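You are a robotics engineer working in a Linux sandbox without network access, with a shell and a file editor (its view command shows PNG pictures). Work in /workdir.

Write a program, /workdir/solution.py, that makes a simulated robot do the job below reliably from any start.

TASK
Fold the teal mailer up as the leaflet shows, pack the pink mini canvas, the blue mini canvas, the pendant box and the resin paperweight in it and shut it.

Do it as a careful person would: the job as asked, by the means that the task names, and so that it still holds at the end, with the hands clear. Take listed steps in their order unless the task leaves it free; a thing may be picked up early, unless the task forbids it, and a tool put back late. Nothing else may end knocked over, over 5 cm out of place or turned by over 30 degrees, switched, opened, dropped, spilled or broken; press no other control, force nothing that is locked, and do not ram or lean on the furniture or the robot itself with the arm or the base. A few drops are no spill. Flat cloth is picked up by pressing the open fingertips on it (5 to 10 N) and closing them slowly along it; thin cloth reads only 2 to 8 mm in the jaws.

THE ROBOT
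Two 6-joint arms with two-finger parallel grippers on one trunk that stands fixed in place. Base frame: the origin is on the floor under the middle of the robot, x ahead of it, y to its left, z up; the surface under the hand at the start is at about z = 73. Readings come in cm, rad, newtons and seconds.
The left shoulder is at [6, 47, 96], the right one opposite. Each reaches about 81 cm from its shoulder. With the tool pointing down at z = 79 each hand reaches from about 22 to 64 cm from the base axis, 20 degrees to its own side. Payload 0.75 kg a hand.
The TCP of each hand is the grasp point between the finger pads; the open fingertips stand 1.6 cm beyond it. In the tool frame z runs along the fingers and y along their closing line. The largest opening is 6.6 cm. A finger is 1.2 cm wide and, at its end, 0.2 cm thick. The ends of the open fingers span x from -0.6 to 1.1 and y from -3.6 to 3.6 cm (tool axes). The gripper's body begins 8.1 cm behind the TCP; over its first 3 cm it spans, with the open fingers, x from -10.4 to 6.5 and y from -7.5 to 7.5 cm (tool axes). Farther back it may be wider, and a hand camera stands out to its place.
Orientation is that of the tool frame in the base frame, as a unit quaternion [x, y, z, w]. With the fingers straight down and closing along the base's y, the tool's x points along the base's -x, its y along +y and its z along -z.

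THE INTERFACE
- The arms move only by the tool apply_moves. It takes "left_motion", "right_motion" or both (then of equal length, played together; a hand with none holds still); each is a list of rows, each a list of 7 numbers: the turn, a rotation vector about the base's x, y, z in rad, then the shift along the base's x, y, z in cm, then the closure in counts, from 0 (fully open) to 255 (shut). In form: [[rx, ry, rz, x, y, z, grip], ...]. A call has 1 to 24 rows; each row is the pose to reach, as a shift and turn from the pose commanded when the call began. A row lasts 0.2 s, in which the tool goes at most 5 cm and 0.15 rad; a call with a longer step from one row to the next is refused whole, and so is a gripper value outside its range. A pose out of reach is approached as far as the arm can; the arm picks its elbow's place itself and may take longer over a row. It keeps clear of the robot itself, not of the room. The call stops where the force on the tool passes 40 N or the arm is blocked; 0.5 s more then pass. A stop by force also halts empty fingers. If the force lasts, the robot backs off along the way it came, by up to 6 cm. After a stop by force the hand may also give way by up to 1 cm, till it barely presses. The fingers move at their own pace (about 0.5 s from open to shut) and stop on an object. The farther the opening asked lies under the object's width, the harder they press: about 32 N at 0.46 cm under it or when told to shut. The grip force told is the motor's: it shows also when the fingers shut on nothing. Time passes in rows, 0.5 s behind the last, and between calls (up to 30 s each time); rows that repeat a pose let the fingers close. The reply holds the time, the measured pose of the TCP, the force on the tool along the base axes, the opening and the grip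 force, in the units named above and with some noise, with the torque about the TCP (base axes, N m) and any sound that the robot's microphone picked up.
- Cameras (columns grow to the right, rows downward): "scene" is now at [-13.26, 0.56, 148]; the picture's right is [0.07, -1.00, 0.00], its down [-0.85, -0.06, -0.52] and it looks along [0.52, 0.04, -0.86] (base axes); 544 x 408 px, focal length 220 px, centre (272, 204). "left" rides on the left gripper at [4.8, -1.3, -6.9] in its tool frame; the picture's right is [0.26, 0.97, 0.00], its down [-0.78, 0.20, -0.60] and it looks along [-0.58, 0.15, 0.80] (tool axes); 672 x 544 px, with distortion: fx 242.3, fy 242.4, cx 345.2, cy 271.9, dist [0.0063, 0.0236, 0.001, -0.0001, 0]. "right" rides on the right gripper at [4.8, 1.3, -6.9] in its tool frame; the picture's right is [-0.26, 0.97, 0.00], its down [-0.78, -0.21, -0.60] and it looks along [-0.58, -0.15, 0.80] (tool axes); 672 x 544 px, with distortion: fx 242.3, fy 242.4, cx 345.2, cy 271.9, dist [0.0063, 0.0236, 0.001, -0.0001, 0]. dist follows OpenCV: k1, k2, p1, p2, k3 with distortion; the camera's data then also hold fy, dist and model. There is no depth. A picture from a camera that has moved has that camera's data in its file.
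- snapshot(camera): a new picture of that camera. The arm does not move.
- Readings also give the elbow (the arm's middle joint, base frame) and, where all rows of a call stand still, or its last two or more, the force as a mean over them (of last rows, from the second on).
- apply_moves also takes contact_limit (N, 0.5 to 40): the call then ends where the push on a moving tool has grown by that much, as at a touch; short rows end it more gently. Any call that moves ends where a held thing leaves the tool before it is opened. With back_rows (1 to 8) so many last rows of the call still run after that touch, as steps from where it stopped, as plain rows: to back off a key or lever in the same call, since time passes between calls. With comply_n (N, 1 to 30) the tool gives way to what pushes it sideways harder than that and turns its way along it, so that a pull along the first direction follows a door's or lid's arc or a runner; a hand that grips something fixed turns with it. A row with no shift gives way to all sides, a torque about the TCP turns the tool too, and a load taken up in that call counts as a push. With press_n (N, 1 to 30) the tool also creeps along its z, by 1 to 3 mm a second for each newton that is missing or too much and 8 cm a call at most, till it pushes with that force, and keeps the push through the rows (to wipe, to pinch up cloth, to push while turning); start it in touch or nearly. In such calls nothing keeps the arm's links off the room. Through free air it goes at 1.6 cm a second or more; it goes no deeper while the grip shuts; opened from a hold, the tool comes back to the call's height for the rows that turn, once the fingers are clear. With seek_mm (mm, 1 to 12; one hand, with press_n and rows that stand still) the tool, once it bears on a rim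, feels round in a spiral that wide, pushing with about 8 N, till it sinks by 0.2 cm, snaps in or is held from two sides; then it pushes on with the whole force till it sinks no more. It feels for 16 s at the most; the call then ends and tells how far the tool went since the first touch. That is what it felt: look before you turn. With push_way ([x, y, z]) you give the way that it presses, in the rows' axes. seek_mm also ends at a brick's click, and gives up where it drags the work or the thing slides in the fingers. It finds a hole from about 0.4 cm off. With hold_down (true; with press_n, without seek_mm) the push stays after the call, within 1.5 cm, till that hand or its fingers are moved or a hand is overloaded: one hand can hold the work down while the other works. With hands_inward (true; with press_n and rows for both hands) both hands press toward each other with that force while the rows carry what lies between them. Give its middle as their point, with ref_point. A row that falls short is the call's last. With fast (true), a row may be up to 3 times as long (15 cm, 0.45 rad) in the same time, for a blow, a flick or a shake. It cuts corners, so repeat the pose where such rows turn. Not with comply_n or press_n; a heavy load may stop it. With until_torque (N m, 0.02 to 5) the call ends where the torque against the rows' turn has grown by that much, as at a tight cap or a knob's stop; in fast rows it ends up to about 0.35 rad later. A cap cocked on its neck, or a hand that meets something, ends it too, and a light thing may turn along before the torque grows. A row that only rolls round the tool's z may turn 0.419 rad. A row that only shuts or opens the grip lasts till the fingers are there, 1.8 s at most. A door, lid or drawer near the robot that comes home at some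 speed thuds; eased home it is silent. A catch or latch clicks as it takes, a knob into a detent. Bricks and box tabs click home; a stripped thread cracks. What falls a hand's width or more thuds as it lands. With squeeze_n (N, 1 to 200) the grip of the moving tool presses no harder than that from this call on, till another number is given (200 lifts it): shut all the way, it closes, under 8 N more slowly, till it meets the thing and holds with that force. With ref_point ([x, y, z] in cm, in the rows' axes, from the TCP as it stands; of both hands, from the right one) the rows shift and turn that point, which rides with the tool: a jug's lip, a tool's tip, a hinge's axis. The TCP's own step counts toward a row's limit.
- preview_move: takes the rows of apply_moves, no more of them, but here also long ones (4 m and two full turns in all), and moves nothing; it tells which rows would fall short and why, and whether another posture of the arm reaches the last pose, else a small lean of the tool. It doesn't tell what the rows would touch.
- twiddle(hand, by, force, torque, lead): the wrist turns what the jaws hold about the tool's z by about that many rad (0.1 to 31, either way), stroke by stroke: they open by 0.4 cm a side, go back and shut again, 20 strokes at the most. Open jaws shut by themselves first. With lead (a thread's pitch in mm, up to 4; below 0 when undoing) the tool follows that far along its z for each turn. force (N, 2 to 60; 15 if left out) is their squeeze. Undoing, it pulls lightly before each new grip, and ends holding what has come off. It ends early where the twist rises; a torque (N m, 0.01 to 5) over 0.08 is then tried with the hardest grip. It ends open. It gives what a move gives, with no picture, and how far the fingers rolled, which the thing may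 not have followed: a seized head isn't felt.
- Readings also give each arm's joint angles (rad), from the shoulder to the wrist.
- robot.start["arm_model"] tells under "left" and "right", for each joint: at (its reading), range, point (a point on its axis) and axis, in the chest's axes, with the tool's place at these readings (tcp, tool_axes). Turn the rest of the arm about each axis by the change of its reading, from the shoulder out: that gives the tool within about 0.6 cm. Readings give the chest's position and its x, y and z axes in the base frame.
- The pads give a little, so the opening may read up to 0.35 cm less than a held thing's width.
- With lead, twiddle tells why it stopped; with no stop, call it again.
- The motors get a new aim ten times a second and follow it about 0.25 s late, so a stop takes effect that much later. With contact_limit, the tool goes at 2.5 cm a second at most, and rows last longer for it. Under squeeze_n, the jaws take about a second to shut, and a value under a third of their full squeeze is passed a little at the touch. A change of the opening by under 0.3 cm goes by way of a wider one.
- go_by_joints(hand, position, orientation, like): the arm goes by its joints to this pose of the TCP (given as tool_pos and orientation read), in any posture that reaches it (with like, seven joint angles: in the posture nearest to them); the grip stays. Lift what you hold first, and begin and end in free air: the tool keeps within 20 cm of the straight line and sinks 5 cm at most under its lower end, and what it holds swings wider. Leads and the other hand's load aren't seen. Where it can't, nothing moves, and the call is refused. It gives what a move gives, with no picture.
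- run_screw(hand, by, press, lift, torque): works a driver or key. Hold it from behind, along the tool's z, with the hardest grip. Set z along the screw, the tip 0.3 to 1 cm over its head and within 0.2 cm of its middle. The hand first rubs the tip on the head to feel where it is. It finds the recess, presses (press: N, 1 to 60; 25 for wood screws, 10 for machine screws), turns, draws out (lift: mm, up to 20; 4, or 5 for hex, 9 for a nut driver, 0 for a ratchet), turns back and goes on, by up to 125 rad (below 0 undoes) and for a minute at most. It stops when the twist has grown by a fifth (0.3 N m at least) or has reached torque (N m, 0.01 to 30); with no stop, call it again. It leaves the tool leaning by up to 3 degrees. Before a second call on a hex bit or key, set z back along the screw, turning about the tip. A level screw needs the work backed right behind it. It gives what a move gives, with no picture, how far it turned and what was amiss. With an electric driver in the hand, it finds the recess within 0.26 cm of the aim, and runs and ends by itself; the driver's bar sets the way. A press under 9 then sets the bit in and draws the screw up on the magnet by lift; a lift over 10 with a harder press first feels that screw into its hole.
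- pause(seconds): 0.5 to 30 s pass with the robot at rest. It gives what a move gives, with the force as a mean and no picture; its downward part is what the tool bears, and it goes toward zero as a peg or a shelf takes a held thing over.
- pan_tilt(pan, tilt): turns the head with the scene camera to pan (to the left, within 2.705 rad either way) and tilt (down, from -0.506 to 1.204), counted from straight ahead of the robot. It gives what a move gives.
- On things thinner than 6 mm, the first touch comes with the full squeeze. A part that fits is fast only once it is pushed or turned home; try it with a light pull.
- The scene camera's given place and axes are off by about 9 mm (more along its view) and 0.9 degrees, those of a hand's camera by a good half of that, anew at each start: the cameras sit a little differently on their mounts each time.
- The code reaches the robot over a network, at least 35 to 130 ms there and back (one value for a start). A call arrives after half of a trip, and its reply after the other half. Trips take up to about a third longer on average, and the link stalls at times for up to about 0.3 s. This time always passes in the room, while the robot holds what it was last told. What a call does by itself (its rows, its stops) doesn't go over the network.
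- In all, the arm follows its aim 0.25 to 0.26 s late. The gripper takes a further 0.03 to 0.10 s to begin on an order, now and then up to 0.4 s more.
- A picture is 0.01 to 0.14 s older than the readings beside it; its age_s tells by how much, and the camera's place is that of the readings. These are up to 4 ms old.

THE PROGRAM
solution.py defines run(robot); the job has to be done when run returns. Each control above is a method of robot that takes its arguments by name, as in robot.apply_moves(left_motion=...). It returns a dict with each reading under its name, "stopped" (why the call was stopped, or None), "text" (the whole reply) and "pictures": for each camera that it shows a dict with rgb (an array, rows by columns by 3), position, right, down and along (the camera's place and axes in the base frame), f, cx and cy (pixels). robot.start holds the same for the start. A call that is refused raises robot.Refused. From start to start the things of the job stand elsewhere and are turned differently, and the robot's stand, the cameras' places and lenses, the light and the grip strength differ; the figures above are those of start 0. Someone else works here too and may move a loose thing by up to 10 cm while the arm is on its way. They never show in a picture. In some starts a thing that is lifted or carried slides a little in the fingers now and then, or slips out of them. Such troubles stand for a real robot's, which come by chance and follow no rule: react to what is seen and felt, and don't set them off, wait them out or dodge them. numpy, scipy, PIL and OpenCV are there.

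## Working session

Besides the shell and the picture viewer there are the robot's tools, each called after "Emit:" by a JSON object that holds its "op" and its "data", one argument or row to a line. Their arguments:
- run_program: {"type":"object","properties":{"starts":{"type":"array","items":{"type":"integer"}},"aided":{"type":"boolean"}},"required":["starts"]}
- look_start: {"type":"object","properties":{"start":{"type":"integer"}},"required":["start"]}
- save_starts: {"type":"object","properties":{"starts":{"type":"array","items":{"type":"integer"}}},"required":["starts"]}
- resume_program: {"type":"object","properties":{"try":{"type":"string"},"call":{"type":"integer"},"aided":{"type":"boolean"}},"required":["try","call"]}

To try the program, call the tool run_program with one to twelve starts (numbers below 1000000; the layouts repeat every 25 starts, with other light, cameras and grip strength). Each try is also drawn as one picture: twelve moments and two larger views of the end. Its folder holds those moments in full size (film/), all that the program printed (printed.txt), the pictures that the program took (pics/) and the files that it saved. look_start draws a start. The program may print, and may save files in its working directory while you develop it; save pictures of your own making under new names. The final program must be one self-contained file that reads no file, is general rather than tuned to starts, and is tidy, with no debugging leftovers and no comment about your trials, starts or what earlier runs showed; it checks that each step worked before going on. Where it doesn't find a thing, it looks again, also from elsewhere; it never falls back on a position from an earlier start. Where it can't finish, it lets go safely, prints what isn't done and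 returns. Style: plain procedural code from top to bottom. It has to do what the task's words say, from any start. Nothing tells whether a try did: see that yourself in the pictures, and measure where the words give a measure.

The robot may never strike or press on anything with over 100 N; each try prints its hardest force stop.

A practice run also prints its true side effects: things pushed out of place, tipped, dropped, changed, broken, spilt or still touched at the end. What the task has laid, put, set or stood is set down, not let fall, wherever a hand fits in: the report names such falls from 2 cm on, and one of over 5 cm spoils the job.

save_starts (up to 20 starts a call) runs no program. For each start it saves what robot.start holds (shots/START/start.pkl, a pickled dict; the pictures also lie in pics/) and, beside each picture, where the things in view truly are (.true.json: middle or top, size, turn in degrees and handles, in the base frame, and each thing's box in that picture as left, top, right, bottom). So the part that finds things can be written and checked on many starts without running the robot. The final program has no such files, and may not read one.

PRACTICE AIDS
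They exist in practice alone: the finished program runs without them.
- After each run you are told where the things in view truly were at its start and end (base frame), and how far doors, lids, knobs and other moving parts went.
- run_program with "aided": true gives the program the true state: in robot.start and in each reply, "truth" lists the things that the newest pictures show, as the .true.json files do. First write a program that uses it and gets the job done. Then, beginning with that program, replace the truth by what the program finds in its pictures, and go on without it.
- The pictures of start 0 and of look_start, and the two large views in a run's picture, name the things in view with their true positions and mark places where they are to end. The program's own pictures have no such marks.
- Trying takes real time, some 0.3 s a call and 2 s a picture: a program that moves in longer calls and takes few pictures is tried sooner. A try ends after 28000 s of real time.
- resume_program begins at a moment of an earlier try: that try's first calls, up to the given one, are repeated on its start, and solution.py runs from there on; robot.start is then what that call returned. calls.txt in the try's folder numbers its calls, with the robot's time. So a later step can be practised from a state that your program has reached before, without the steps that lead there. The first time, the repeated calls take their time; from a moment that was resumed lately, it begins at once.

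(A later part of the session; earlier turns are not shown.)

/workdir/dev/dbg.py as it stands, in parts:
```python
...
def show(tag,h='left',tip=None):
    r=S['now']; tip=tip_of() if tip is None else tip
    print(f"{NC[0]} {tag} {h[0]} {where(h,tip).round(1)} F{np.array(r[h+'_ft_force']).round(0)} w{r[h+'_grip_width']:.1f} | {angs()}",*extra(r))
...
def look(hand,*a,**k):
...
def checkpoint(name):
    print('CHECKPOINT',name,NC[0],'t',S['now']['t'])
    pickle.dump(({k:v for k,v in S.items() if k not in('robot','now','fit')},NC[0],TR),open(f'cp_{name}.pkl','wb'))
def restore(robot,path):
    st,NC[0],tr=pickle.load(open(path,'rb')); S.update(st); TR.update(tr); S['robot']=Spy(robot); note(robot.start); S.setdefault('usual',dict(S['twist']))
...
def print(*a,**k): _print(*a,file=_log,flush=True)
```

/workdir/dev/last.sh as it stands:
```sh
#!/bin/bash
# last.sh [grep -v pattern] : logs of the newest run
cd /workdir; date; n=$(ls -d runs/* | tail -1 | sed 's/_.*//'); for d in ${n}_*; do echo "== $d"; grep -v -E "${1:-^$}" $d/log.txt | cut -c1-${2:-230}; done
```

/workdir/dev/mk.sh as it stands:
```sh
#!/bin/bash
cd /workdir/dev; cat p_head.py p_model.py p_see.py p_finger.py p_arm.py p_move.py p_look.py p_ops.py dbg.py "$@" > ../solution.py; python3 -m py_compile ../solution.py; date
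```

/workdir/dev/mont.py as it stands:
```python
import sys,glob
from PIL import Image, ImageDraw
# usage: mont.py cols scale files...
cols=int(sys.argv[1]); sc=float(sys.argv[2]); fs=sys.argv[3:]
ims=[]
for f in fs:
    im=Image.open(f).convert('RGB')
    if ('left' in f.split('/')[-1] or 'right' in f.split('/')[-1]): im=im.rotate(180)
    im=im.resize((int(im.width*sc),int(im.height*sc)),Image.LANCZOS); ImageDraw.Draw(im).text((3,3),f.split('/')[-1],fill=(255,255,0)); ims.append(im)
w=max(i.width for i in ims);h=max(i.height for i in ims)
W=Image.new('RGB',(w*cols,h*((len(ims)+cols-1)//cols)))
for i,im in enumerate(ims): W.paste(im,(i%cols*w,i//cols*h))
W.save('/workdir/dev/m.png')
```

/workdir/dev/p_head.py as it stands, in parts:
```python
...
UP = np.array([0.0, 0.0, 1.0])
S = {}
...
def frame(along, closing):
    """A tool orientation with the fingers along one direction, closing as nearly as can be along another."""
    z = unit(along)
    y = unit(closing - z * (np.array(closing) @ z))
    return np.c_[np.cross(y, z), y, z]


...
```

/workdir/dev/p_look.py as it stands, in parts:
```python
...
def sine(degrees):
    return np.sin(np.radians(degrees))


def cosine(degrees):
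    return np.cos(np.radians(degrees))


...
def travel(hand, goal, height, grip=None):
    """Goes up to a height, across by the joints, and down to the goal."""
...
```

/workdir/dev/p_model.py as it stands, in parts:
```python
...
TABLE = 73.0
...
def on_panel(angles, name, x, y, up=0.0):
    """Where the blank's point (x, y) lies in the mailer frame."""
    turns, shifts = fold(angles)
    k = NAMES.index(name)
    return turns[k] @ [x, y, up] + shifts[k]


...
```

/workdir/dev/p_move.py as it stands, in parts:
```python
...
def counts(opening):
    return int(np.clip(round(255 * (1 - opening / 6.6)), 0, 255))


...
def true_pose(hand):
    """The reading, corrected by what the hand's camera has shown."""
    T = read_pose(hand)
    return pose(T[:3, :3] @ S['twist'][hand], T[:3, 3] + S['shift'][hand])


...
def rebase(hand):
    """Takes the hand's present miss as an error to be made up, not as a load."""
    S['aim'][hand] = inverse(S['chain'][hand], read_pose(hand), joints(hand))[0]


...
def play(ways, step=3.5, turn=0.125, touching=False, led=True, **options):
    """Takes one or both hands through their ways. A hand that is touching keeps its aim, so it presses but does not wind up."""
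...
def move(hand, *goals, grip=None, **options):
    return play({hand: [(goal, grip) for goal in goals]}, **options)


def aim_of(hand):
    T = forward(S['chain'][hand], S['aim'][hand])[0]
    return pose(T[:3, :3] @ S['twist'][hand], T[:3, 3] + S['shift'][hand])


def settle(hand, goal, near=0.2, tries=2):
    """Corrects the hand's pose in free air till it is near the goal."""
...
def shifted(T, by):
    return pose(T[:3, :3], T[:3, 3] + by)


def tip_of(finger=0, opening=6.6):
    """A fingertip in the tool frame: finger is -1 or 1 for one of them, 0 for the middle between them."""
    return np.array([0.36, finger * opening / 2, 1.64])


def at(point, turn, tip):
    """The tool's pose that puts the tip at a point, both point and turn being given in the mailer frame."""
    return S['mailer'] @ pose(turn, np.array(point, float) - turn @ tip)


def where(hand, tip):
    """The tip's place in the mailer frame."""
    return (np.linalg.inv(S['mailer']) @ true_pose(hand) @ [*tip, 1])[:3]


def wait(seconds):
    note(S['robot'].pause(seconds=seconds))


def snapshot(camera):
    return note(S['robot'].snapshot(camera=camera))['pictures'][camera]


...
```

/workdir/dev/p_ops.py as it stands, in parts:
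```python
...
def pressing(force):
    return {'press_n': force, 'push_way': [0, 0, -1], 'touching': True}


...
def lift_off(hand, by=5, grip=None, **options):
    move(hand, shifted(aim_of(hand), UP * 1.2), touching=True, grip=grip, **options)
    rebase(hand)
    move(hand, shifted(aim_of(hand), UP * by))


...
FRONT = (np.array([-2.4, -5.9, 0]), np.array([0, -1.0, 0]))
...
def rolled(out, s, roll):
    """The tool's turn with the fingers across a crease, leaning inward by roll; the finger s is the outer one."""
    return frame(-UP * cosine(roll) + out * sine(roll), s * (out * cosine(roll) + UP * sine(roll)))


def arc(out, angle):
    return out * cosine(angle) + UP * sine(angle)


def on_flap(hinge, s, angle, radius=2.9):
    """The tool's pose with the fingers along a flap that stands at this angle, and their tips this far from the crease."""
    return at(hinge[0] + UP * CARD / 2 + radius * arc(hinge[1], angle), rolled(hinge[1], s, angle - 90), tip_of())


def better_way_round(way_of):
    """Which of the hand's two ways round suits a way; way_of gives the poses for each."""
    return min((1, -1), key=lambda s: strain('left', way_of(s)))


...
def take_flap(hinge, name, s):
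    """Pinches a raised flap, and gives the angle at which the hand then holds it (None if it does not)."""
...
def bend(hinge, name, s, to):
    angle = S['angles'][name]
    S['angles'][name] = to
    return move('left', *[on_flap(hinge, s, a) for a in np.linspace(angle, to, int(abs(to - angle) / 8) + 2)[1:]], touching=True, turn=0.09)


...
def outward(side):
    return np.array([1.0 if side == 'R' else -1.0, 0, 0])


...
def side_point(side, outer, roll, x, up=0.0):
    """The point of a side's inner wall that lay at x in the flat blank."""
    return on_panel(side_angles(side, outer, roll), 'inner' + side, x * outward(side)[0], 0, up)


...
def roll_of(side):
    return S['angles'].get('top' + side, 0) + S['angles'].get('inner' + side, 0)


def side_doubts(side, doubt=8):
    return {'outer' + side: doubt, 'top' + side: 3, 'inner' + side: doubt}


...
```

```bash
cd /workdir/dev; cat > j6.py <<'E'
CHEAT=True
def leaning(side,lean,z=3.3,y=0.0,slack=0.0):
    out=outward(side); s=int(out[0])
    tip=out*9.0+[0,y,z]; n=arc(out,lean)
    w=max((out*a+[0,y,b]-tip)@n for a,b in ((9.96,5.96),(9.82,6.1)))+slack
    return at(tip,rolled(out,s,lean),tip_of(-s,w)),counts(w)
def tips(side,low,high,lean):
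    out=outward(side); s=int(out[0]); d=high-low; w=np.sqrt(d@d-1.1)
    f=arc(out,lean-90); f=f-d*(f@d)/(d@d)
    return at(low,frame(f,d)@frame(UP,[1.05,s*w,0]).T,np.array([-0.2,-s*w/2,1.64])),counts(w)
def run(robot):
    restore(robot,'/workdir/runs/053_start14/cp_astride.pkl')
    side='R'; out=outward(side); s=1
    T=true_pose('left'); move('left',aim_of('left'),aim_of('left'),grip=counts(1.0),squeeze_n=14,touching=True); show('shut')
    p=where('left',tip_of()); S['mailer']=shifted(S['mailer'],S['mailer'][:3,:3]@[p[0]-9.5,0,0])
    for leans in ((5,12,20,28),(36,44,52),(58,63),(67,71)):
        ok=play({'left':[leaning(side,a,y=-0.015*a) for a in leans]},touching=True,squeeze_n=200,step=1,turn=0.07)
        snapshot('left'); show('lean %d'%leans[-1],tip=tip_of(-s,S['now']['left_grip_width']))
    T,g=leaning(side,71,y=-1.06)
    for d in (0.6,1.2,1.8):
        ok=move('left',shifted(T,-UP*d),shifted(T,-UP*d),touching=True,step=0.4)
        snapshot('left'); show('pressed',tip=tip_of(-s,S['now']['left_grip_width']))
        if not ok: break
    play({'left':[leaning(side,a,y=-1.06) for a in (71,64,57,50)]},touching=True,step=1,turn=0.07)
    snapshot('left'); show('back',tip=tip_of(-s,S['now']['left_grip_width']))
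    low=out*9.0+[0,-1.2,3.3]
    for hx,hy,hz,lean,dz in ((10.5,0.5,5.5,48,0),(10.1,1.5,5.9,44,0),(9.7,2.3,6.15,38,0),(9.4,3,6.2,30,0),(9.4,3,6.2,30,0.8),(9.4,3,6.2,30,1.6)):
        T,g=tips(side,low,out*hx+[0,hy,hz],lean)
        ok=play({'left':[(shifted(T,-UP*dz),g)]*2},touching=True,step=0.6,turn=0.06)
        snapshot('left'); show('tips %s'%hx,tip=np.array([0.85,S['now']['left_grip_width']/2,1.64]))
    move('left',shifted(T,UP*6)); snapshot('left'); snapshot('scene'); show('off')
E
./mk.sh j6.py
```

```text
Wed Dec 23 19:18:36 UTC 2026
```

Emit:
{"op": "resume_program", "data": {
  "try": "053_start14",
  "call": 302,
  "aided": true
}}

```text
start 14: the program ran to its end; ended at 618 s after 32 calls; force stops 0; side effects: none; picture: runs/055_start14/film.png
truly, at the start (base frame, cm): teal mailer middle [38.6, 31.0, 73.1], turned -27.0 degrees; pink mini canvas middle [28.1, -7.0, 74.9], turned -15.0 degrees; teal mailer inside top [38.8, 31.3, 73.3], turned -27.0 degrees; blue mini canvas middle [36.0, -9.1, 74.9], turned -22.0 degrees; pendant box middle [31.6, 3.4, 75.0], turned -25.0 degrees; resin paperweight middle [39.5, 1.3, 75.0], turned -19.0 degrees; order board middle [33.8, -2.6, 73.5], turned -19.0 degrees; teal mailer left outer wall middle [27.3, 36.8, 73.1], turned to -0.0 degrees (shut 90.0, open 0.0); teal mailer back wall middle [42.6, 38.8, 73.1], turned to -0.0 degrees (shut 90.0, open 0.0); teal mailer front wall middle [34.6, 23.2, 73.1], turned to 0.0 degrees (shut 90.0, open 0.0); teal mailer left wall top middle [24.4, 38.3, 73.1], turned to -0.0 degrees (shut 90.0, open 0.0); teal mailer left back ear middle [31.8, 44.2, 73.1], turned to 0.0 degrees (shut 90.0, open 0.0); teal mailer left front ear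 middle [23.9, 28.8, 73.1], turned to -0.0 degrees (shut 90.0, open 0.0); teal mailer left inner wall middle [21.6, 39.7, 73.1], turned to 0.0 degrees (shut 90.0, open 0.0); teal mailer right outer wall middle [50.0, 25.2, 73.1], turned to -0.0 degrees (shut 90.0, open 0.0); teal mailer lid middle [46.6, 46.5, 73.1], turned to -0.0 degrees (shut 90.0, open 0.0)
truly, at the end (base frame, cm): teal mailer middle [47.4, 42.9, 73.1], turned 106.0 degrees; pink mini canvas middle [28.1, -7.0, 74.9], turned -15.0 degrees; blue mini canvas middle [36.0, -9.1, 74.9], turned -22.0 degrees; pendant box middle [31.6, 3.4, 75.0], turned -25.0 degrees; resin paperweight middle [39.5, 1.3, 75.0], turned -19.0 degrees; teal mailer right inner wall middle [44.5, 53.1, 79.8], turned to 63.1 degrees (shut 90.0, open 0.0); teal mailer lid middle [38.9, 40.4, 84.3], turned to -0.6 degrees (shut 90.0, open 0.0); teal mailer right lid wing middle [35.9, 50.8, 84.4], turned to -1.2 degrees (shut 90.0, open 0.0); teal mailer right back ear middle [40.8, 51.2, 76.5], turned to 82.0 degrees (shut 90.0, open 0.0); teal mailer right front ear middle [48.9, 53.9, 76.6], turned to 74.3 degrees (shut 90.0, open 0.0); teal mailer back wall middle [41.1, 41.0, 76.0], turned to 75.7 degrees (shut 90.0, open 0.0); teal mailer right outer wall middle [44.2, 54.0, 75.5], turned to 54.1 degrees (shut 90.0, open 0.0); teal mailer tuck flap middle [36.9, 39.8, 92.3], turned to 0.1 degrees (shut 90.0, open 0.0); teal mailer front wall middle [54.0, 44.7, 75.9], turned to 70.7 degrees (shut 90.0, open 0.0); teal mailer left lid wing middle [41.9, 30.0, 84.4], turned to 0.4 degrees (shut 90.0, open 0.0); teal mailer left back ear middle [46.2, 31.9, 76.5], turned to 74.5 degrees (shut 90.0, open 0.0)
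truly, parts that move: teal mailer left outer wall turns from 90 (shut) to 0 (open) degrees: -0 at the start, -0 to -0 on the way, -0 at the end; teal mailer back wall turns from 90 (shut) to 0 (open) degrees: -0 at the start, -0 to 81.4 on the way, 75.7 at the end; teal mailer front wall turns from 90 (shut) to 0 (open) degrees: 0 at the start, 0 to 84 on the way, 70.7 at the end; teal mailer left wall top turns from 90 (shut) to 0 (open) degrees: -0 at the start, -0 to -0 on the way, -0 at the end; teal mailer left back ear turns from 90 (shut) to 0 (open) degrees: 0 at the start, 0 to 74.6 on the way, 74.5 at the end; teal mailer left front ear turns from 90 (shut) to 0 (open) degrees: -0 at the start, -0 to 78.3 on the way, 78 at the end; teal mailer left inner wall turns from 90 (shut) to 0 (open) degrees: 0 at the start, 0 to 0 on the way, 0 at the end; teal mailer right outer wall turns from 90 (shut) to 0 (open) degrees: -0 at the start, -0 to 90.5 on the way, 54.1 at the end
```

```bash
/workdir/dev/last.sh '^$' 260
```

```text
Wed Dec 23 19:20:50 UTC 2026
== runs/055_start14
303 shut l [9.5 0.2 2.7] F[-1. -1.  7.] w1.7 | [46.1, 39.0, 73.1] y94 t0 back=80 bearL=75 bearR=89 fearL=78 front=82 innerR=112 outerR=90 topR=52
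305 lean 28 l [ 9.2 -0.4  3.5] F[-6.  2.  5.] w2.2 | [46.0, 39.6, 73.1] y94 t0 back=81 bearL=74 bearR=92 fearL=78 front=82 innerR=109 outerR=90 topR=56
307 lean 52 l [ 9.2 -0.7  3.4] F[-11.   5.   6.] w2.8 | [46.1, 39.7, 73.1] y94 t0 back=81 bearR=89 fearL=78 fearR=89 front=82 innerR=109 outerR=89 topR=57
309 lean 63 l [ 9.2 -0.9  3.6] F[-11.   4.   8.] w2.8 | [46.1, 40.6, 73.1] y94 t0 back=81 bearL=74 bearR=89 fearL=78 fearR=89 front=82 innerR=93 outerR=88 topR=57
311 lean 71 l [ 9.1 -1.   3.6] F[-11.   5.   7.] w2.8 | [46.1, 40.7, 73.1] y94 t0 back=81 bearL=74 bearR=89 fearL=78 fearR=89 front=82 innerR=92 outerR=88 topR=57
313 pressed l [ 9.1 -1.2  3.4] F[-14.   5.  15.] w2.8 | [46.3, 40.8, 73.1] y94 t0 back=81 bearL=74 bearR=89 fearL=78 fearR=89 front=82 innerR=93 outerR=88 topR=56
315 pressed l [ 9.  -1.5  3.3] F[-19.   8.  26.] w2.8 | [46.5, 40.7, 73.1] y94 t0 back=81 bearL=74 bearR=89 fearL=78 fearR=89 front=82 innerR=93 outerR=88 topR=56
317 pressed l [ 8.9 -1.6  3.3] F[-20.   7.  30.] w2.8 | [46.7, 40.7, 73.1] y94 t0 back=81 bearL=74 bearR=89 fearL=78 fearR=89 front=82 innerR=93 outerR=88 topR=56
319 back l [ 9.1 -1.1  3.6] F[12. -5. -7.] w2.6 | [46.4, 41.4, 73.1] y95 t0 back=81 bearL=74 bearR=89 fearL=78 fearR=89 front=82 innerR=85 outerR=87 topR=52
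321 tips 10.5 l [10.6  0.6  5.7] F[-11.   6.   6.] w2.9 | [46.1, 41.8, 73.1] y96 t0 back=81 bearL=74 bearR=89 fearL=78 fearR=89 front=82 innerR=85 outerR=86 topR=50
323 tips 10.1 l [10.2  1.6  6.1] F[-14.   4.   5.] w3.7 | [46.3, 42.2, 73.1] y98 t0 back=81 bearR=89 fearL=78 fearR=89 front=81 innerR=83 outerR=86 topR=49
325 tips 9.7 l [9.7 2.3 6.3] F[-14.   5.   6.] w4.4 | [47.2, 42.7, 73.1] y105 t0 back=80 bearL=74 bearR=88 fearR=88 front=80 innerR=81 outerR=85 topR=47
327 tips 9.4 l [9.4 3.  6.2] F[ 3. -2. -6.] w5.0 | [47.4, 42.9, 73.1] y106 t0 back=77 bearL=74 bearR=82 fearR=79 front=78 innerR=63 outerR=54 topR=37
329 tips 9.4 l [9.3 2.9 5.7] F[-8.  1.  8.] w5.0 | [47.4, 42.9, 73.1] y106 t0 back=77 bearL=74 bearR=82 fearR=77 front=75 innerR=63 outerR=54 topR=37
331 tips 9.4 l [9.4 3.1 4.8] F[-8.  1.  4.] w5.0 | [47.4, 42.9, 73.1] y106 t0 back=76 bearL=74 bearR=82 fearR=74 front=71 innerR=63 outerR=54 topR=37
334 off l [ 9.2  0.8 10.9] F[10. -2. -6.] w5.0 | [47.4, 42.9, 73.1] y106 t0 back=76 bearL=74 bearR=82 fearR=74 front=71 innerR=63 outerR=54
```

```bash
cd /workdir/dev; ls ../runs/055_start14/pics/*.png | tr '\n' ' '; python3 mont.py 3 0.75 $(ls ../runs/055_start14/pics/*left.png | sed -n '1p;2p;3p;4p;7p;11p')
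```

```text
../runs/055_start14/pics/349_left.png ../runs/055_start14/pics/352_left.png ../runs/055_start14/pics/354_left.png ../runs/055_start14/pics/356_left.png ../runs/055_start14/pics/358_left.png ../runs/055_start14/pics/360_left.png ../runs/055_start14/pics/362_left.png ../runs/055_start14/pics/364_left.png ../runs/055_start14/pics/367_left.png ../runs/055_start14/pics/369_left.png ../runs/055_start14/pics/371_left.png ../runs/055_start14/pics/373_left.png ../runs/055_start14/pics/375_left.png ../runs/055_start14/pics/377_left.png ../runs/055_start14/pics/379_left.png ../runs/055_start14/pics/381_left.png ../runs/055_start14/pics/382_scene.png 
```

View /workdir/dev/m.png

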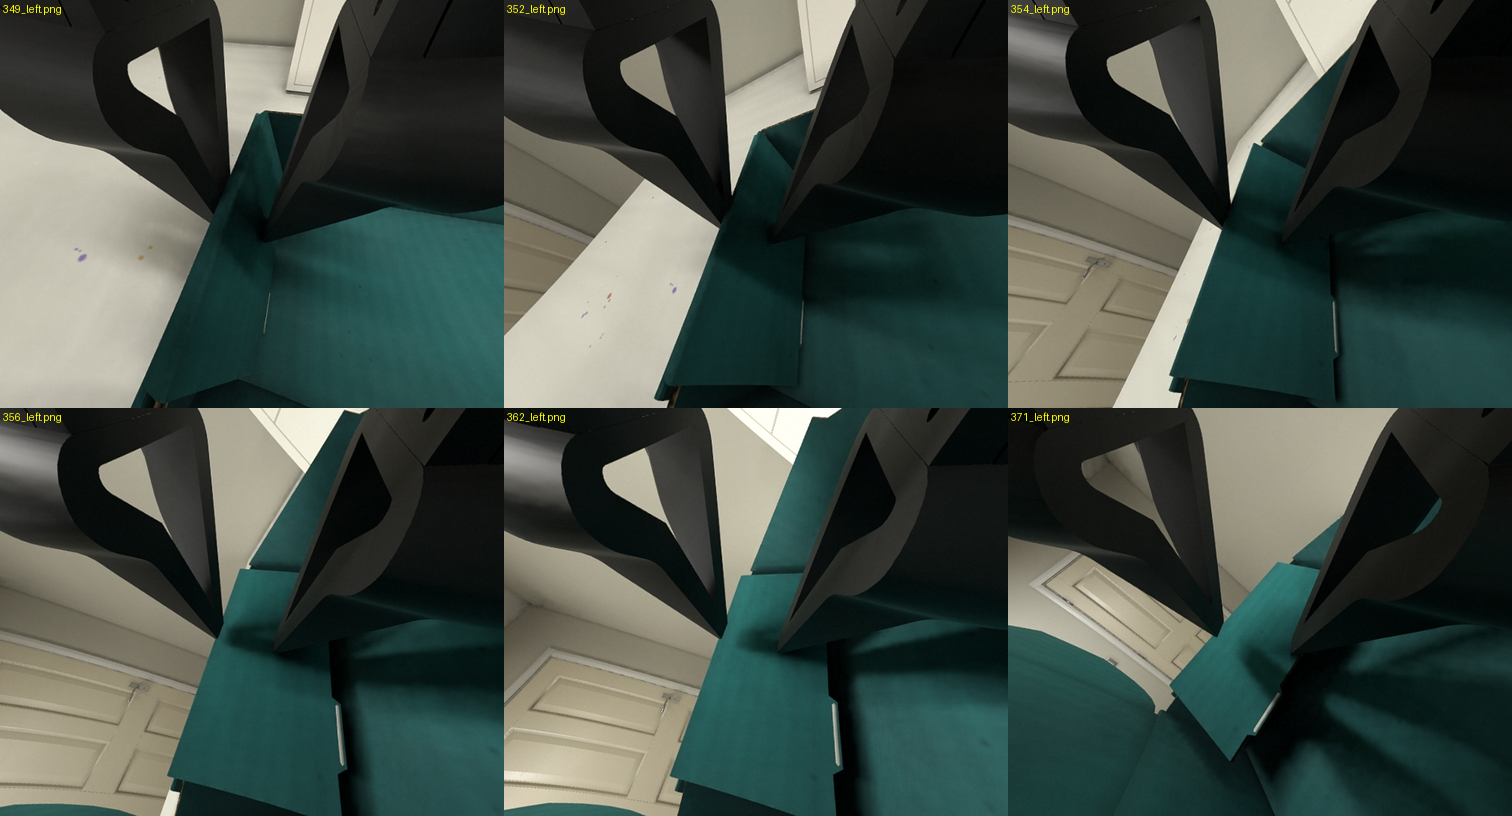

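```bash
cd /workdir/dev
cat > j7.py <<'E'
CHEAT=True
exec(open('/workdir/dev/j4.py').read().split('def roll_side')[0])
def tips(side,low,high,lean):
    out=outward(side); d=high-low
    f=arc(out,lean-90); f=f-d*(f@d)/(d@d)
    return at((low+high)/2,frame(f,out[0]*d),tip_of()),counts(np.linalg.norm(d))
def roll_side(side):
    out=outward(side); Y=np.array([0,1.0,0])
    edge = side_point(side, S['angles']['outer' + side], roll_of(side), 21.9)
    def both(p,lean):
        return tips(side,p-Y*1.9,p+Y*1.5,lean)
    def over(edge,gap=0.0):
        return both(edge+2.1*arc(out,-23)+arc(out,67)*(0.6+gap),55)
    T,g=over(edge,2)
    travel('left',shifted(T,UP*3),TABLE+22,grip=g)
    look('left',side_doubts(side),2)
    edge = side_point(side, S['angles']['outer' + side], roll_of(side), 21.9)
    play({'left':[over(edge,1.5)]}); settle('left',over(edge,1.5)[0])
    hold=out*6.2+UP*7.5
    play({'left':[over(edge,-0.4),over(out*7.5+UP*min(edge[2]-0.8,9.7)),over(out*4.4+UP*8.2),both(hold,50)]},touching=True,step=1.5)
    snapshot('scene'); show('ceiling')
    play({'left':[both(hold,a) for a in (40,30,20,10)]},touching=True)
    S['angles'].update({'outer'+side:83,'top'+side:68,'inner'+side:5})
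    look('left',{'outer'+side:6,'top'+side:6,'inner'+side:4},2)
    checkpoint('held')
    pin(side)
def pin(side):
    out=outward(side); Y=np.array([0,1.0,0]); s=int(out[0])
    low=where('left',tip_of(-s,S['now']['left_grip_width']))
    apex=on_panel(S['angles'],'inner'+side,16.32*s,2.0,-0.14)
    print('low',low,'apex',apex)
    def hi(): return tip_of(s,S['now']['left_grip_width'])
    play({'left':[tips(side,low,apex+UP*1.6,10),tips(side,low,apex+UP*0.6+out*0.25,10)]},touching=True,step=1)
    snapshot('left'); show('over strip',tip=hi())
    high=out*9.3+[0,2.0,6.2]
    def rolling(t):
        d=np.interp(t,(0,90),(2.8,2.3)); lean=np.interp(t,(0,60),(10,18))
        p=out*9.14+[0,-1.7,5.96]-d*arc(out,t)+arc(out,90+t)*(0.14+0.52*abs(sine(lean-t)))
        return tips(side,p,high,lean)
    play({'left':[tips(side,low-out*0.3-UP*0.2,apex+out*0.1-UP*0.1,10),rolling(-12),rolling(-12)]},touching=True,step=0.4)
    snapshot('left'); show('on strip',tip=hi())
    move('left',*[aim_of('left')]*6,**pressing(15))
    snapshot('left'); show('pressed',tip=hi())
    for ts in ((-4,4,12,20),(28,36,44),(52,60,68),(74,80,86),(91,96,102)):
        sunk=(np.linalg.inv(S['mailer'])@aim_of('left')@[*hi(),1])[2]-high[2]
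        ok=play({'left':[(shifted(T,UP*sunk),g) for T,g in map(rolling,ts)]},step=0.5,turn=0.05,**pressing(15))
        snapshot('left'); show('roll %d %.1f'%(ts[-1],sunk),tip=hi())
        if not ok: break
    lift_off('left',7); snapshot('left'); snapshot('scene'); show('off')
def run(robot):
    restore(robot,'/workdir/runs/053_start14/cp_upright.pkl')
    roll_side('R')
E
./mk.sh j7.py
```

```text
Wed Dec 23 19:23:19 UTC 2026
```

Emit:
{"op": "resume_program", "data": {
  "try": "053_start14",
  "call": 286,
  "aided": true
}}

```text
start 14: the program ran to its end; ended at 605 s after 28 calls; force stops 0; side effects: none; picture: runs/056_start14/film.png
truly, at the start (base frame, cm): teal mailer middle [38.6, 31.0, 73.1], turned -27.0 degrees; pink mini canvas middle [28.1, -7.0, 74.9], turned -15.0 degrees; teal mailer inside top [38.8, 31.3, 73.3], turned -27.0 degrees; blue mini canvas middle [36.0, -9.1, 74.9], turned -22.0 degrees; pendant box middle [31.6, 3.4, 75.0], turned -25.0 degrees; resin paperweight middle [39.5, 1.3, 75.0], turned -19.0 degrees; order board middle [33.8, -2.6, 73.5], turned -19.0 degrees; teal mailer left outer wall middle [27.3, 36.8, 73.1], turned to -0.0 degrees (shut 90.0, open 0.0); teal mailer back wall middle [42.6, 38.8, 73.1], turned to -0.0 degrees (shut 90.0, open 0.0); teal mailer front wall middle [34.6, 23.2, 73.1], turned to 0.0 degrees (shut 90.0, open 0.0); teal mailer left wall top middle [24.4, 38.3, 73.1], turned to -0.0 degrees (shut 90.0, open 0.0); teal mailer left back ear middle [31.8, 44.2, 73.1], turned to 0.0 degrees (shut 90.0, open 0.0); teal mailer left front ear middle [23.9, 28.8, 73.1], turned to -0.0 degrees (shut 90.0, open 0.0); teal mailer left inner wall middle [21.6, 39.7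, 73.1], turned to 0.0 degrees (shut 90.0, open 0.0); teal mailer right outer wall middle [50.0, 25.2, 73.1], turned to -0.0 degrees (shut 90.0, open 0.0); teal mailer lid middle [46.6, 46.5, 73.1], turned to -0.0 degrees (shut 90.0, open 0.0)
truly, at the end (base frame, cm): teal mailer middle [46.5, 43.3, 73.1], turned 93.0 degrees; pink mini canvas middle [28.1, -7.0, 74.9], turned -15.0 degrees; teal mailer inside top [46.1, 43.3, 73.3], turned 93.0 degrees; blue mini canvas middle [36.0, -9.1, 74.9], turned -22.0 degrees; pendant box middle [31.6, 3.4, 75.0], turned -25.0 degrees; resin paperweight middle [39.5, 1.3, 75.0], turned -19.0 degrees; teal mailer right inner wall middle [45.9, 53.8, 79.8], turned to 51.6 degrees (shut 90.0, open 0.0); teal mailer lid middle [38.1, 42.8, 84.4], turned to -0.2 degrees (shut 90.0, open 0.0); teal mailer right back ear middle [41.9, 52.9, 76.4], turned to 82.1 degrees (shut 90.0, open 0.0); teal mailer back wall middle [40.0, 42.9, 76.0], turned to 77.3 degrees (shut 90.0, open 0.0); teal mailer right front ear middle [49.9, 53.6, 76.4], turned to 78.7 degrees (shut 90.0, open 0.0); teal mailer right wall top middle [45.7, 56.4, 78.2], turned to 47.6 degrees (shut 90.0, open 0.0); teal mailer right outer wall middle [45.8, 54.8, 75.5], turned to 54.4 degrees (shut 90.0, open 0.0); teal mailer right lid wing middle [37.3, 53.6, 84.5], turned to -1.2 degrees (shut 90.0, open 0.0); teal mailer front wall middle [53.0, 43.7, 76.0], turned to 78.0 degrees (shut 90.0, open 0.0); teal mailer tuck flap middle [36.2, 42.7, 92.5], turned to 0.1 degrees (shut 90.0, open 0.0)
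truly, parts that move: teal mailer left outer wall turns from 90 (shut) to 0 (open) degrees: -0 at the start, -0 to 22.3 on the way, 22.3 at the end; teal mailer back wall turns from 90 (shut) to 0 (open) degrees: -0 at the start, -0 to 79.6 on the way, 77.3 at the end; teal mailer front wall turns from 90 (shut) to 0 (open) degrees: 0 at the start, 0 to 84 on the way, 78 at the end; teal mailer left wall top turns from 90 (shut) to 0 (open) degrees: -0 at the start, -0 to 0.4 on the way, 0.4 at the end; teal mailer left back ear turns from 90 (shut) to 0 (open) degrees: 0 at the start, 0 to 74.6 on the way, 74.6 at the end; teal mailer left front ear turns from 90 (shut) to 0 (open) degrees: -0 at the start, -0 to 78.7 on the way, 78.2 at the end; teal mailer left inner wall turns from 90 (shut) to 0 (open) degrees: 0 at the start, 0 to 0 on the way, 0 at the end; teal mailer right outer wall turns from 90 (shut) to 0 (open) degrees: -0 at the start, -0 to 88 on the way, 54.4 at the end
```

```bash
/workdir/dev/last.sh '^$' 260
```

```text
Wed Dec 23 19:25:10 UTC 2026
== runs/056_start14
288 look0 l ok 34/42 err [ 0.26 -0.17] -2.0 outerR=52 topR=46 innerR=1(1) 0.2s
291 ceiling l [ 6.6 -0.   7.6] F[10. -5. -6.] w3.4 | [45.4, 38.5, 73.1] y92 t0 back=76 bearL=75 fearL=79 front=82 innerR=7 outerL=20
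293 look1 l FAIL 26/81 err [0.16 0.23] -2.0 outerR=85 topR=71(71) innerR=6(5) 0.1s
CHECKPOINT held 294 t 587.1
low [ 6.66 -2.19  7.68] apex [9.97 2.   6.35]
296 over strip l [10.3  2.2  7.3] F[12. -1. -4.] w5.5 | [45.5, 37.8, 73.1] y91 t0 back=75 bearL=75 bearR=86 fearL=78 front=82 innerR=4 outerR=78 topR=66
298 on strip l [9.5 2.1 6.2] F[-11.   2.   4.] w4.7 | [45.4, 37.7, 73.1] y91 t0 back=75 bearL=75 bearR=85 fearL=78 front=82 innerR=7 outerR=75 topR=81
300 pressed l [9.6 1.9 6. ] F[-11.   2.  18.] w4.8 | [45.6, 37.7, 73.1] y91 t0 back=76 bearL=75 bearR=85 fearL=78 front=82 innerR=10 outerR=75 topR=80
302 roll 20 -0.0 l [9.  1.5 6.2] F[-13.  -2.  19.] w4.6 | [45.6, 37.7, 73.1] y91 t0 back=76 bearL=75 bearR=94 fearL=78 front=82 innerR=75 topR=37
304 roll 44 -0.0 l [8.9 1.3 6.8] F[-11.  -2.  22.] w4.6 | [45.6, 37.7, 73.1] y91 t0 back=77 bearL=75 bearR=87 fearL=78 front=82 innerR=93 topR=25
306 roll 68 -0.0 l [8.9 1.6 6.6] F[-11.   1.   4.] w4.7 | [45.6, 38.9, 73.1] y94 t0 back=80 bearL=75 bearR=89 fearL=78 front=82 innerR=89 outerL=22 topR=53
308 roll 86 -0.0 l [9.4 2.2 3.4] F[-15.   2.   7.] w4.6 | [46.0, 41.4, 73.2] y91 t1 back=80 bearL=75 fearL=78 fearR=89 front=79 innerR=83 outerR=88 topR=59
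310 roll 102 -0.0 l [8.9 1.7 2.6] F[-17.  -2.  20.] w4.2 | [47.1, 42.2, 73.1] y93 t0 back=79 bearL=75 fearL=78 fearR=89 front=78 innerR=76 outerR=88 topR=57
314 off l [9.4 0.4 8.1] F[-2.  0. -7.] w4.5 | [46.5, 43.3, 73.1] y93 t0 back=77 bearR=82 fearR=79 front=78 innerR=52 outerR=54 topR=48
```

```bash
cd /workdir/dev; cat > j8.py <<'E'
CHEAT=True
exec(open('/workdir/dev/j4.py').read().split('def roll_side')[0])
def roll_side(side):
    out = outward(side); s = int(out[0]); Y=np.array([0,-0.8,0])
    edge = side_point(side, S['angles']['outer' + side], roll_of(side), 21.9)
    def over(edge, gap=0.0):
        return at(edge + Y + 2.1 * arc(out, -23) + arc(out, 67) * (0.2 + gap), rolled(out, s, 45), tip_of(-s))
    def pushing(lean):
        return at(out*5.6+UP*7.7+Y, rolled(out, s, lean), tip_of(-s))
    move('left', shifted(over(edge, 2), UP * 4), over(edge, 1.5), grip=0)
    settle('left', over(edge, 1.5))
    move('left', over(edge, -0.4), over(out * 7.5 + UP * min(edge[2] - 0.8, 9.7)), over(out * 4.6 + UP * 8.2), pushing(40), touching=True, step=1.5)
    move('left', *[pushing(a) for a in range(34, -27, -6)], touching=True)
    S['angles'].update({'outer'+side:80,'top'+side:66,'inner'+side:5})
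    look('left',{'outer'+side:6,'top'+side:6,'inner'+side:4},2)
    show('rolled',tip=tip_of(-s)); checkpoint('held')
    finish(side)
def finish(side):
    out = outward(side); s = int(out[0]); Y=np.array([0,-0.8,0])
    def astride(t,lean,tight=0.0,d=3.6):
        inner=out*9.14+UP*5.96+Y-d*arc(out,t)+arc(out,90+t)*0.2
        n=arc(out,lean); tipw=((out*9.9-inner)@out)/cosine(lean); w=(tipw if lean<0 else (out*9.9+UP*5.96-inner)@n)-tight
        return at(inner,rolled(out,s,lean),tip_of(-s,w)),counts(w)
    for steps in (((-22,-28),(-20,-28),(-20,-28)),((-10,-20),(0,-12)),((10,-4),(20,4)),((32,10),(44,14)),((56,14),(68,12)),((78,8),(86,5),(90,4)),((90,4,0.1),)*3):
        ok = play({'left': [astride(*a) for a in steps]}, touching=True, squeeze_n=14, step=0.5, turn=0.06)
        snapshot('left'); show('%d' % steps[-1][0],tip=tip_of(s,S['now']['left_grip_width']))
        if not ok: return
    checkpoint('astride')
    T=astride(90,4)[0]
    for n in (8,14):
        move('left',T,T,T,T,grip=255,squeeze_n=n,touching=True); snapshot('left'); show('sq %d'%n)
    move('left', T, T, grip=0, squeeze_n=200, touching=True)
    rebase('left')
    move('left', shifted(T, UP * 9))
    snapshot('left'); show('off')
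def run(robot):
    restore(robot,'/workdir/runs/053_start14/cp_upright.pkl')
    roll_side('R')
E
./mk.sh j8.py
```

```text
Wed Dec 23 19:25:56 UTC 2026
```

Emit:
{"op": "resume_program", "data": {
  "try": "053_start14",
  "call": 286,
  "aided": true
}}

```text
start 14: the program ran to its end; ended at 603 s after 26 calls; force stops 0; side effects: none; picture: runs/057_start14/film.png
truly, at the start (base frame, cm): teal mailer middle [38.6, 31.0, 73.1], turned -27.0 degrees; pink mini canvas middle [28.1, -7.0, 74.9], turned -15.0 degrees; teal mailer inside top [38.8, 31.3, 73.3], turned -27.0 degrees; blue mini canvas middle [36.0, -9.1, 74.9], turned -22.0 degrees; pendant box middle [31.6, 3.4, 75.0], turned -25.0 degrees; resin paperweight middle [39.5, 1.3, 75.0], turned -19.0 degrees; order board middle [33.8, -2.6, 73.5], turned -19.0 degrees; teal mailer left outer wall middle [27.3, 36.8, 73.1], turned to -0.0 degrees (shut 90.0, open 0.0); teal mailer back wall middle [42.6, 38.8, 73.1], turned to -0.0 degrees (shut 90.0, open 0.0); teal mailer front wall middle [34.6, 23.2, 73.1], turned to 0.0 degrees (shut 90.0, open 0.0); teal mailer left wall top middle [24.4, 38.3, 73.1], turned to -0.0 degrees (shut 90.0, open 0.0); teal mailer left back ear middle [31.8, 44.2, 73.1], turned to 0.0 degrees (shut 90.0, open 0.0); teal mailer left front ear middle [23.9, 28.8, 73.1], turned to -0.0 degrees (shut 90.0, open 0.0); teal mailer left inner wall middle [21.6, 39.7, 73.1], turned to 0.0 degrees (shut 90.0, open 0.0); teal mailer right outer wall middle [50.0, 25.2, 73.1], turned to -0.0 degrees (shut 90.0, open 0.0); teal mailer lid middle [46.6, 46.5, 73.1], turned to -0.0 degrees (shut 90.0, open 0.0)
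truly, at the end (base frame, cm): teal mailer middle [45.6, 38.0, 73.1], turned 92.0 degrees; pink mini canvas middle [28.1, -7.0, 74.9], turned -15.0 degrees; teal mailer inside top [45.2, 38.0, 73.3], turned 92.0 degrees; blue mini canvas middle [36.0, -9.1, 74.9], turned -22.0 degrees; pendant box middle [31.6, 3.4, 75.0], turned -25.0 degrees; resin paperweight middle [39.5, 1.3, 75.0], turned -19.0 degrees; teal mailer right inner wall middle [45.3, 48.3, 79.2], turned to 64.0 degrees (shut 90.0, open 0.0); teal mailer right wall top middle [45.2, 51.1, 78.2], turned to 47.6 degrees (shut 90.0, open 0.0); teal mailer right front ear middle [49.1, 48.0, 76.3], turned to 81.3 degrees (shut 90.0, open 0.0); teal mailer right outer wall middle [45.3, 49.5, 75.5], turned to 54.3 degrees (shut 90.0, open 0.0); teal mailer right back ear middle [41.3, 47.7, 76.4], turned to 82.1 degrees (shut 90.0, open 0.0); teal mailer right lid wing middle [36.8, 48.6, 84.5], turned to -1.2 degrees (shut 90.0, open 0.0); teal mailer lid middle [37.2, 37.8, 84.4], turned to 0.4 degrees (shut 90.0, open 0.0); teal mailer front wall middle [51.9, 38.2, 76.0], turned to 81.9 degrees (shut 90.0, open 0.0); teal mailer back wall middle [39.1, 37.8, 76.0], turned to 77.4 degrees (shut 90.0, open 0.0); teal mailer tuck flap middle [35.5, 37.7, 92.5], turned to 0.1 degrees (shut 90.0, open 0.0)
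truly, parts that move: teal mailer left outer wall turns from 90 (shut) to 0 (open) degrees: -0 at the start, -0 to -0 on the way, -0 at the end; teal mailer back wall turns from 90 (shut) to 0 (open) degrees: -0 at the start, -0 to 79.9 on the way, 77.4 at the end; teal mailer front wall turns from 90 (shut) to 0 (open) degrees: 0 at the start, 0 to 84 on the way, 81.9 at the end; teal mailer left wall top turns from 90 (shut) to 0 (open) degrees: -0 at the start, -0 to -0 on the way, -0 at the end; teal mailer left back ear turns from 90 (shut) to 0 (open) degrees: 0 at the start, 0 to 74.6 on the way, 74.6 at the end; teal mailer left front ear turns from 90 (shut) to 0 (open) degrees: -0 at the start, -0 to 78.5 on the way, 78.3 at the end; teal mailer left inner wall turns from 90 (shut) to 0 (open) degrees: 0 at the start, 0 to 0 on the way, 0 at the end; teal mailer right outer wall turns from 90 (shut) to 0 (open) degrees: -0 at the start, -0 to 89.4 on the way, 54.3 at the end
```

```bash
/workdir/dev/last.sh '^$' 260
```

```text
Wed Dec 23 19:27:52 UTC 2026
== runs/057_start14
291 look0 l ok 65/104 err [-0.54 -0.02] -1.1 outerR=78(78) topR=63(61) innerR=3(3) 0.1s
291 rolled l [ 7.4 -0.9  9. ] F[-11.  -3.   4.] w6.6 | [45.9, 36.8, 73.1] y89 t0 back=76 bearR=86 fearL=78 front=82 innerR=3 outerR=78 topR=61
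CHECKPOINT held 291 t 583.9
293 -20 l [10.  -0.6  5.4] F[-6. -0.  7.] w4.7 | [45.8, 36.3, 73.1] y89 t0 back=76 bearR=88 fearL=78 front=82 innerR=5 outerR=84 topR=71
295 0 l [ 9.9 -0.9  6. ] F[10.  1. -0.] w4.5 | [45.8, 36.1, 73.1] y89 t0 back=76 bearR=90 fearL=78 front=82 innerR=20 outerR=86 topR=68
297 20 l [10.  -0.9  5.8] F[-8.  3.  6.] w4.3 | [45.5, 36.3, 73.1] y89 t0 back=76 bearR=92 fearL=78 front=82 innerR=61 outerR=88 topR=55
299 44 l [10.2 -1.   5.2] F[-6.  2.  8.] w4.0 | [45.4, 36.8, 73.1] y89 t0 back=77 bearL=75 bearR=90 fearL=78 front=82 innerR=87 outerR=88 topR=49
301 68 l [10.2 -0.9  4.4] F[ 4. -5. 20.] w3.1 | [45.4, 36.8, 73.1] y89 t0 back=77 bearL=75 fearL=78 front=82 innerR=104 outerR=89 topR=45
303 90 l [10.4 -1.   3.7] F[ 9. -5.  4.] w2.6 | [45.8, 37.2, 73.1] y90 t0 back=78 bearL=75 fearL=78 front=82 innerR=108 outerR=89 topR=44
305 90 l [10.4 -1.1  3.7] F[ 6. -2.  3.] w2.4 | [45.8, 37.2, 73.1] y90 t0 back=78 bearL=75 fearL=78 front=82 innerR=110 outerR=89 topR=44
CHECKPOINT astride 305 t 597.1
307 sq 8 l [ 9.5 -1.   3.6] F[ 6. -2.  1.] w2.3 | [45.8, 37.4, 73.1] y90 t0 back=79 bearL=75 fearL=78 front=82 innerR=110 outerR=89 topR=46
309 sq 14 l [ 9.6 -1.1  3.6] F[ 7. -1.  2.] w1.9 | [45.8, 37.4, 73.1] y90 t0 back=80 bearL=75 fearL=78 front=82 innerR=113 outerR=89 topR=49
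312 off l [ 9.4 -0.5 10.4] F[-1.  1. -8.] w6.6 | [45.6, 38.0, 73.1] y92 t0 back=77 bearR=82 fearR=81 front=82 innerR=64 outerR=54 topR=48
```

```bash
cd /workdir/dev
grep -h -o -E "(front|back|[fb]ear[LR])=1[3-9][0-9]" ../runs/0[34]*/log.txt | sort | uniq -c | sort -k2 | tr '\n' ' '
cat > j9.py <<'E'
CHEAT=True
def run(robot):
    restore(robot,'/workdir/runs/029_start14/cp_lifted.pkl')
    s = better_way_round(lambda s: [on_flap(FRONT, s, a) for a in (32, 90, 155, 84)])
    take_flap(FRONT,'front',s)
    def probe(tag):
        bend(FRONT,'front',s,94)
        move('left', aim_of('left'), aim_of('left'), grip=counts(2.6), touching=True); wait(1)
        snapshot('scene'); show(tag)
        move('left', *[aim_of('left')]*3, grip=255, touching=True)
    bend(FRONT,'front',s,147); wait(24); snapshot('scene'); show('at 147'); probe('after 25')
    bend(FRONT,'front',s,147); wait(30); wait(30); snapshot('scene'); show('at 147'); probe('after 85')
    bend(FRONT,'front',s,156); snapshot('scene'); show('at 156')
    T=aim_of('left')
    for d in (0.6,1.2,1.8):
        ok=move('left',shifted(T,-UP*d),touching=True,step=0.4); snapshot('scene'); show('down %s'%d)
        if not ok: break
    wait(20); snapshot('scene'); show('held'); probe('after pressing')
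E
./mk.sh j9.py
```

```text
      2 back=133       1 back=135       1 back=139       1 back=140       2 bearR=138       1 fearL=130       1 fearL=131       1 fearR=142       1 front=134       5 front=136       6 front=138       3 front=139       5 front=140       1 front=142 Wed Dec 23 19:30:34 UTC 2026
```

Emit:
{"op": "resume_program", "data": {
  "try": "029_start14",
  "call": 48,
  "aided": true
}}

```text
start 14: the program ran to its end; ended at 217 s after 35 calls; force stops 1, the hardest at 40 N; side effects: mailer front is still touched; picture: runs/058_start14/film.png
truly, at the start (base frame, cm): teal mailer middle [38.6, 31.0, 73.1], turned -27.0 degrees; pink mini canvas middle [28.1, -7.0, 74.9], turned -15.0 degrees; teal mailer inside top [38.8, 31.3, 73.3], turned -27.0 degrees; blue mini canvas middle [36.0, -9.1, 74.9], turned -22.0 degrees; pendant box middle [31.6, 3.4, 75.0], turned -25.0 degrees; resin paperweight middle [39.5, 1.3, 75.0], turned -19.0 degrees; order board middle [33.8, -2.6, 73.5], turned -19.0 degrees; teal mailer left outer wall middle [27.3, 36.8, 73.1], turned to -0.0 degrees (shut 90.0, open 0.0); teal mailer back wall middle [42.6, 38.8, 73.1], turned to -0.0 degrees (shut 90.0, open 0.0); teal mailer front wall middle [34.6, 23.2, 73.1], turned to 0.0 degrees (shut 90.0, open 0.0); teal mailer left wall top middle [24.4, 38.3, 73.1], turned to -0.0 degrees (shut 90.0, open 0.0); teal mailer left back ear middle [31.8, 44.2, 73.1], turned to 0.0 degrees (shut 90.0, open 0.0); teal mailer left front ear middle [23.9, 28.8, 73.1], turned to -0.0 degrees (shut 90.0, open 0.0); teal mailer left inner wall middle [21.6, 39.7, 73.1], turned to 0.0 degrees (shut 90.0, open 0.0); teal mailer right outer wall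 middle [50.0, 25.2, 73.1], turned to -0.0 degrees (shut 90.0, open 0.0); teal mailer lid middle [46.6, 46.5, 73.1], turned to -0.0 degrees (shut 90.0, open 0.0)
truly, at the end (base frame, cm): teal mailer middle [43.3, 34.0, 73.2], turned -23.0 degrees; pink mini canvas middle [28.1, -7.0, 74.9], turned -15.0 degrees; teal mailer inside top [43.4, 34.3, 73.3], turned -23.0 degrees; blue mini canvas middle [36.0, -9.1, 74.9], turned -22.0 degrees; pendant box middle [31.6, 3.4, 75.0], turned -25.0 degrees; resin paperweight middle [39.5, 1.3, 75.0], turned -19.0 degrees; teal mailer front wall middle [41.0, 28.7, 76.0], turned to 93.5 degrees (shut 90.0, open 0.0); teal mailer left front ear middle [29.9, 33.4, 75.9], turned to -1.2 degrees (shut 90.0, open 0.0); teal mailer left outer wall middle [31.5, 39.0, 73.2], turned to 0.3 degrees (shut 90.0, open 0.0); teal mailer right front ear middle [52.1, 23.9, 75.9], turned to -1.2 degrees (shut 90.0, open 0.0); teal mailer back wall middle [46.7, 42.1, 73.2], turned to 0.1 degrees (shut 90.0, open 0.0); teal mailer left wall top middle [28.6, 40.3, 73.2], turned to -0.0 degrees (shut 90.0, open 0.0); teal mailer right outer wall middle [55.0, 28.9, 73.2], turned to 0.2 degrees (shut 90.0, open 0.0); teal mailer left back ear middle [35.6, 46.7, 73.2], turned to 0.8 degrees (shut 90.0, open 0.0); teal mailer left inner wall middle [25.7, 41.5, 73.2], turned to -0.0 degrees (shut 90.0, open 0.0); teal mailer right wall top middle [58.0, 27.7, 73.2], turned to -0.0 degrees (shut 90.0, open 0.0)
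truly, parts that move: teal mailer left outer wall turns from 90 (shut) to 0 (open) degrees: -0 at the start, -0 to 1.2 on the way, 0.3 at the end; teal mailer back wall turns from 90 (shut) to 0 (open) degrees: -0 at the start, -0.1 to 8.1 on the way, 0.1 at the end; teal mailer front wall turns from 90 (shut) to 0 (open) degrees: 0 at the start, 0 to 142.1 on the way, 93.5 at the end; teal mailer left wall top turns from 90 (shut) to 0 (open) degrees: -0 at the start, -0 to -0 on the way, -0 at the end; teal mailer left back ear turns from 90 (shut) to 0 (open) degrees: 0 at the start, 0 to 0.8 on the way, 0.8 at the end; teal mailer left front ear turns from 90 (shut) to 0 (open) degrees: -0 at the start, -12.3 to -0 on the way, -1.2 at the end; teal mailer left inner wall turns from 90 (shut) to 0 (open) degrees: 0 at the start, 0 to 0 on the way, -0 at the end; teal mailer right outer wall turns from 90 (shut) to 0 (open) degrees: -0 at the start, -0 to 0.9 on the way, 0.2 at the end
```

```bash
/workdir/dev/last.sh '^$' 260
```

```text
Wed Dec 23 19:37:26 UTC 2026
== runs/058_start14
50 look0 l ok 247/313 err [ 0.55 -1.1 ] -1.6 front=22(23) 0.1s
54 taken l [-2.3 -7.9  2.4] F[-2. -1. 10.] w0.3 | [43.0, 35.4, 73.1] y-24 t0 front=40
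58 at 147 l [-2.3 -3.9  1.7] F[-2. -1.  5.] w0.3 | [43.6, 33.1, 73.2] y-20 t1 fearL=-11 fearR=-11 front=142
62 after 25 l [-2.2 -5.9  3.4] F[ 7. -3. -3.] w2.5 | [42.9, 33.6, 73.2] y-21 t0 front=84
67 at 147 l [-2.3 -3.7  1.7] F[ 2. -0.  2.] w0.3 | [43.9, 33.1, 73.3] y-20 t1 fearL=-12 fearR=-12 front=142
71 after 85 l [-2.3 -5.9  3.3] F[10. -3. -5.] w2.6 | [43.0, 33.6, 73.2] y-21 t0 front=85
74 at 156 l [-2.2 -3.6  2.7] F[-22.   0.  32.] w0.4 | [44.1, 33.2, 73.9] y-21 t8 back=8 fearL=-7 fearR=-7 front=140
  STOP stopped in row 2 (left hand): the force on the tool passed its limit at 40 N (the readings are from after the 
76 down 0.6 l [-2.2 -3.6  2.8] F[1. 0. 3.] w0.4 | [44.2, 33.2, 74.0] y-20 t8 back=8 fearL=-8 fearR=-8 front=140 stopped in row 2 (left hand): the force on the tool passed its limit at 40 N (the readings are from after the stop); the commanded pose is now the m
78 held l [-2.2 -3.5  2.8] F[ 1. -0.  1.] w0.3 | [44.2, 33.2, 74.1] y-20 t9 back=8 fearL=-11 fearR=-11 front=142
82 after pressing l [-2.5 -5.5  3.3] F[ 9. -3. -4.] w2.6 | [43.1, 33.9, 73.2] y-22 t0 front=85
```

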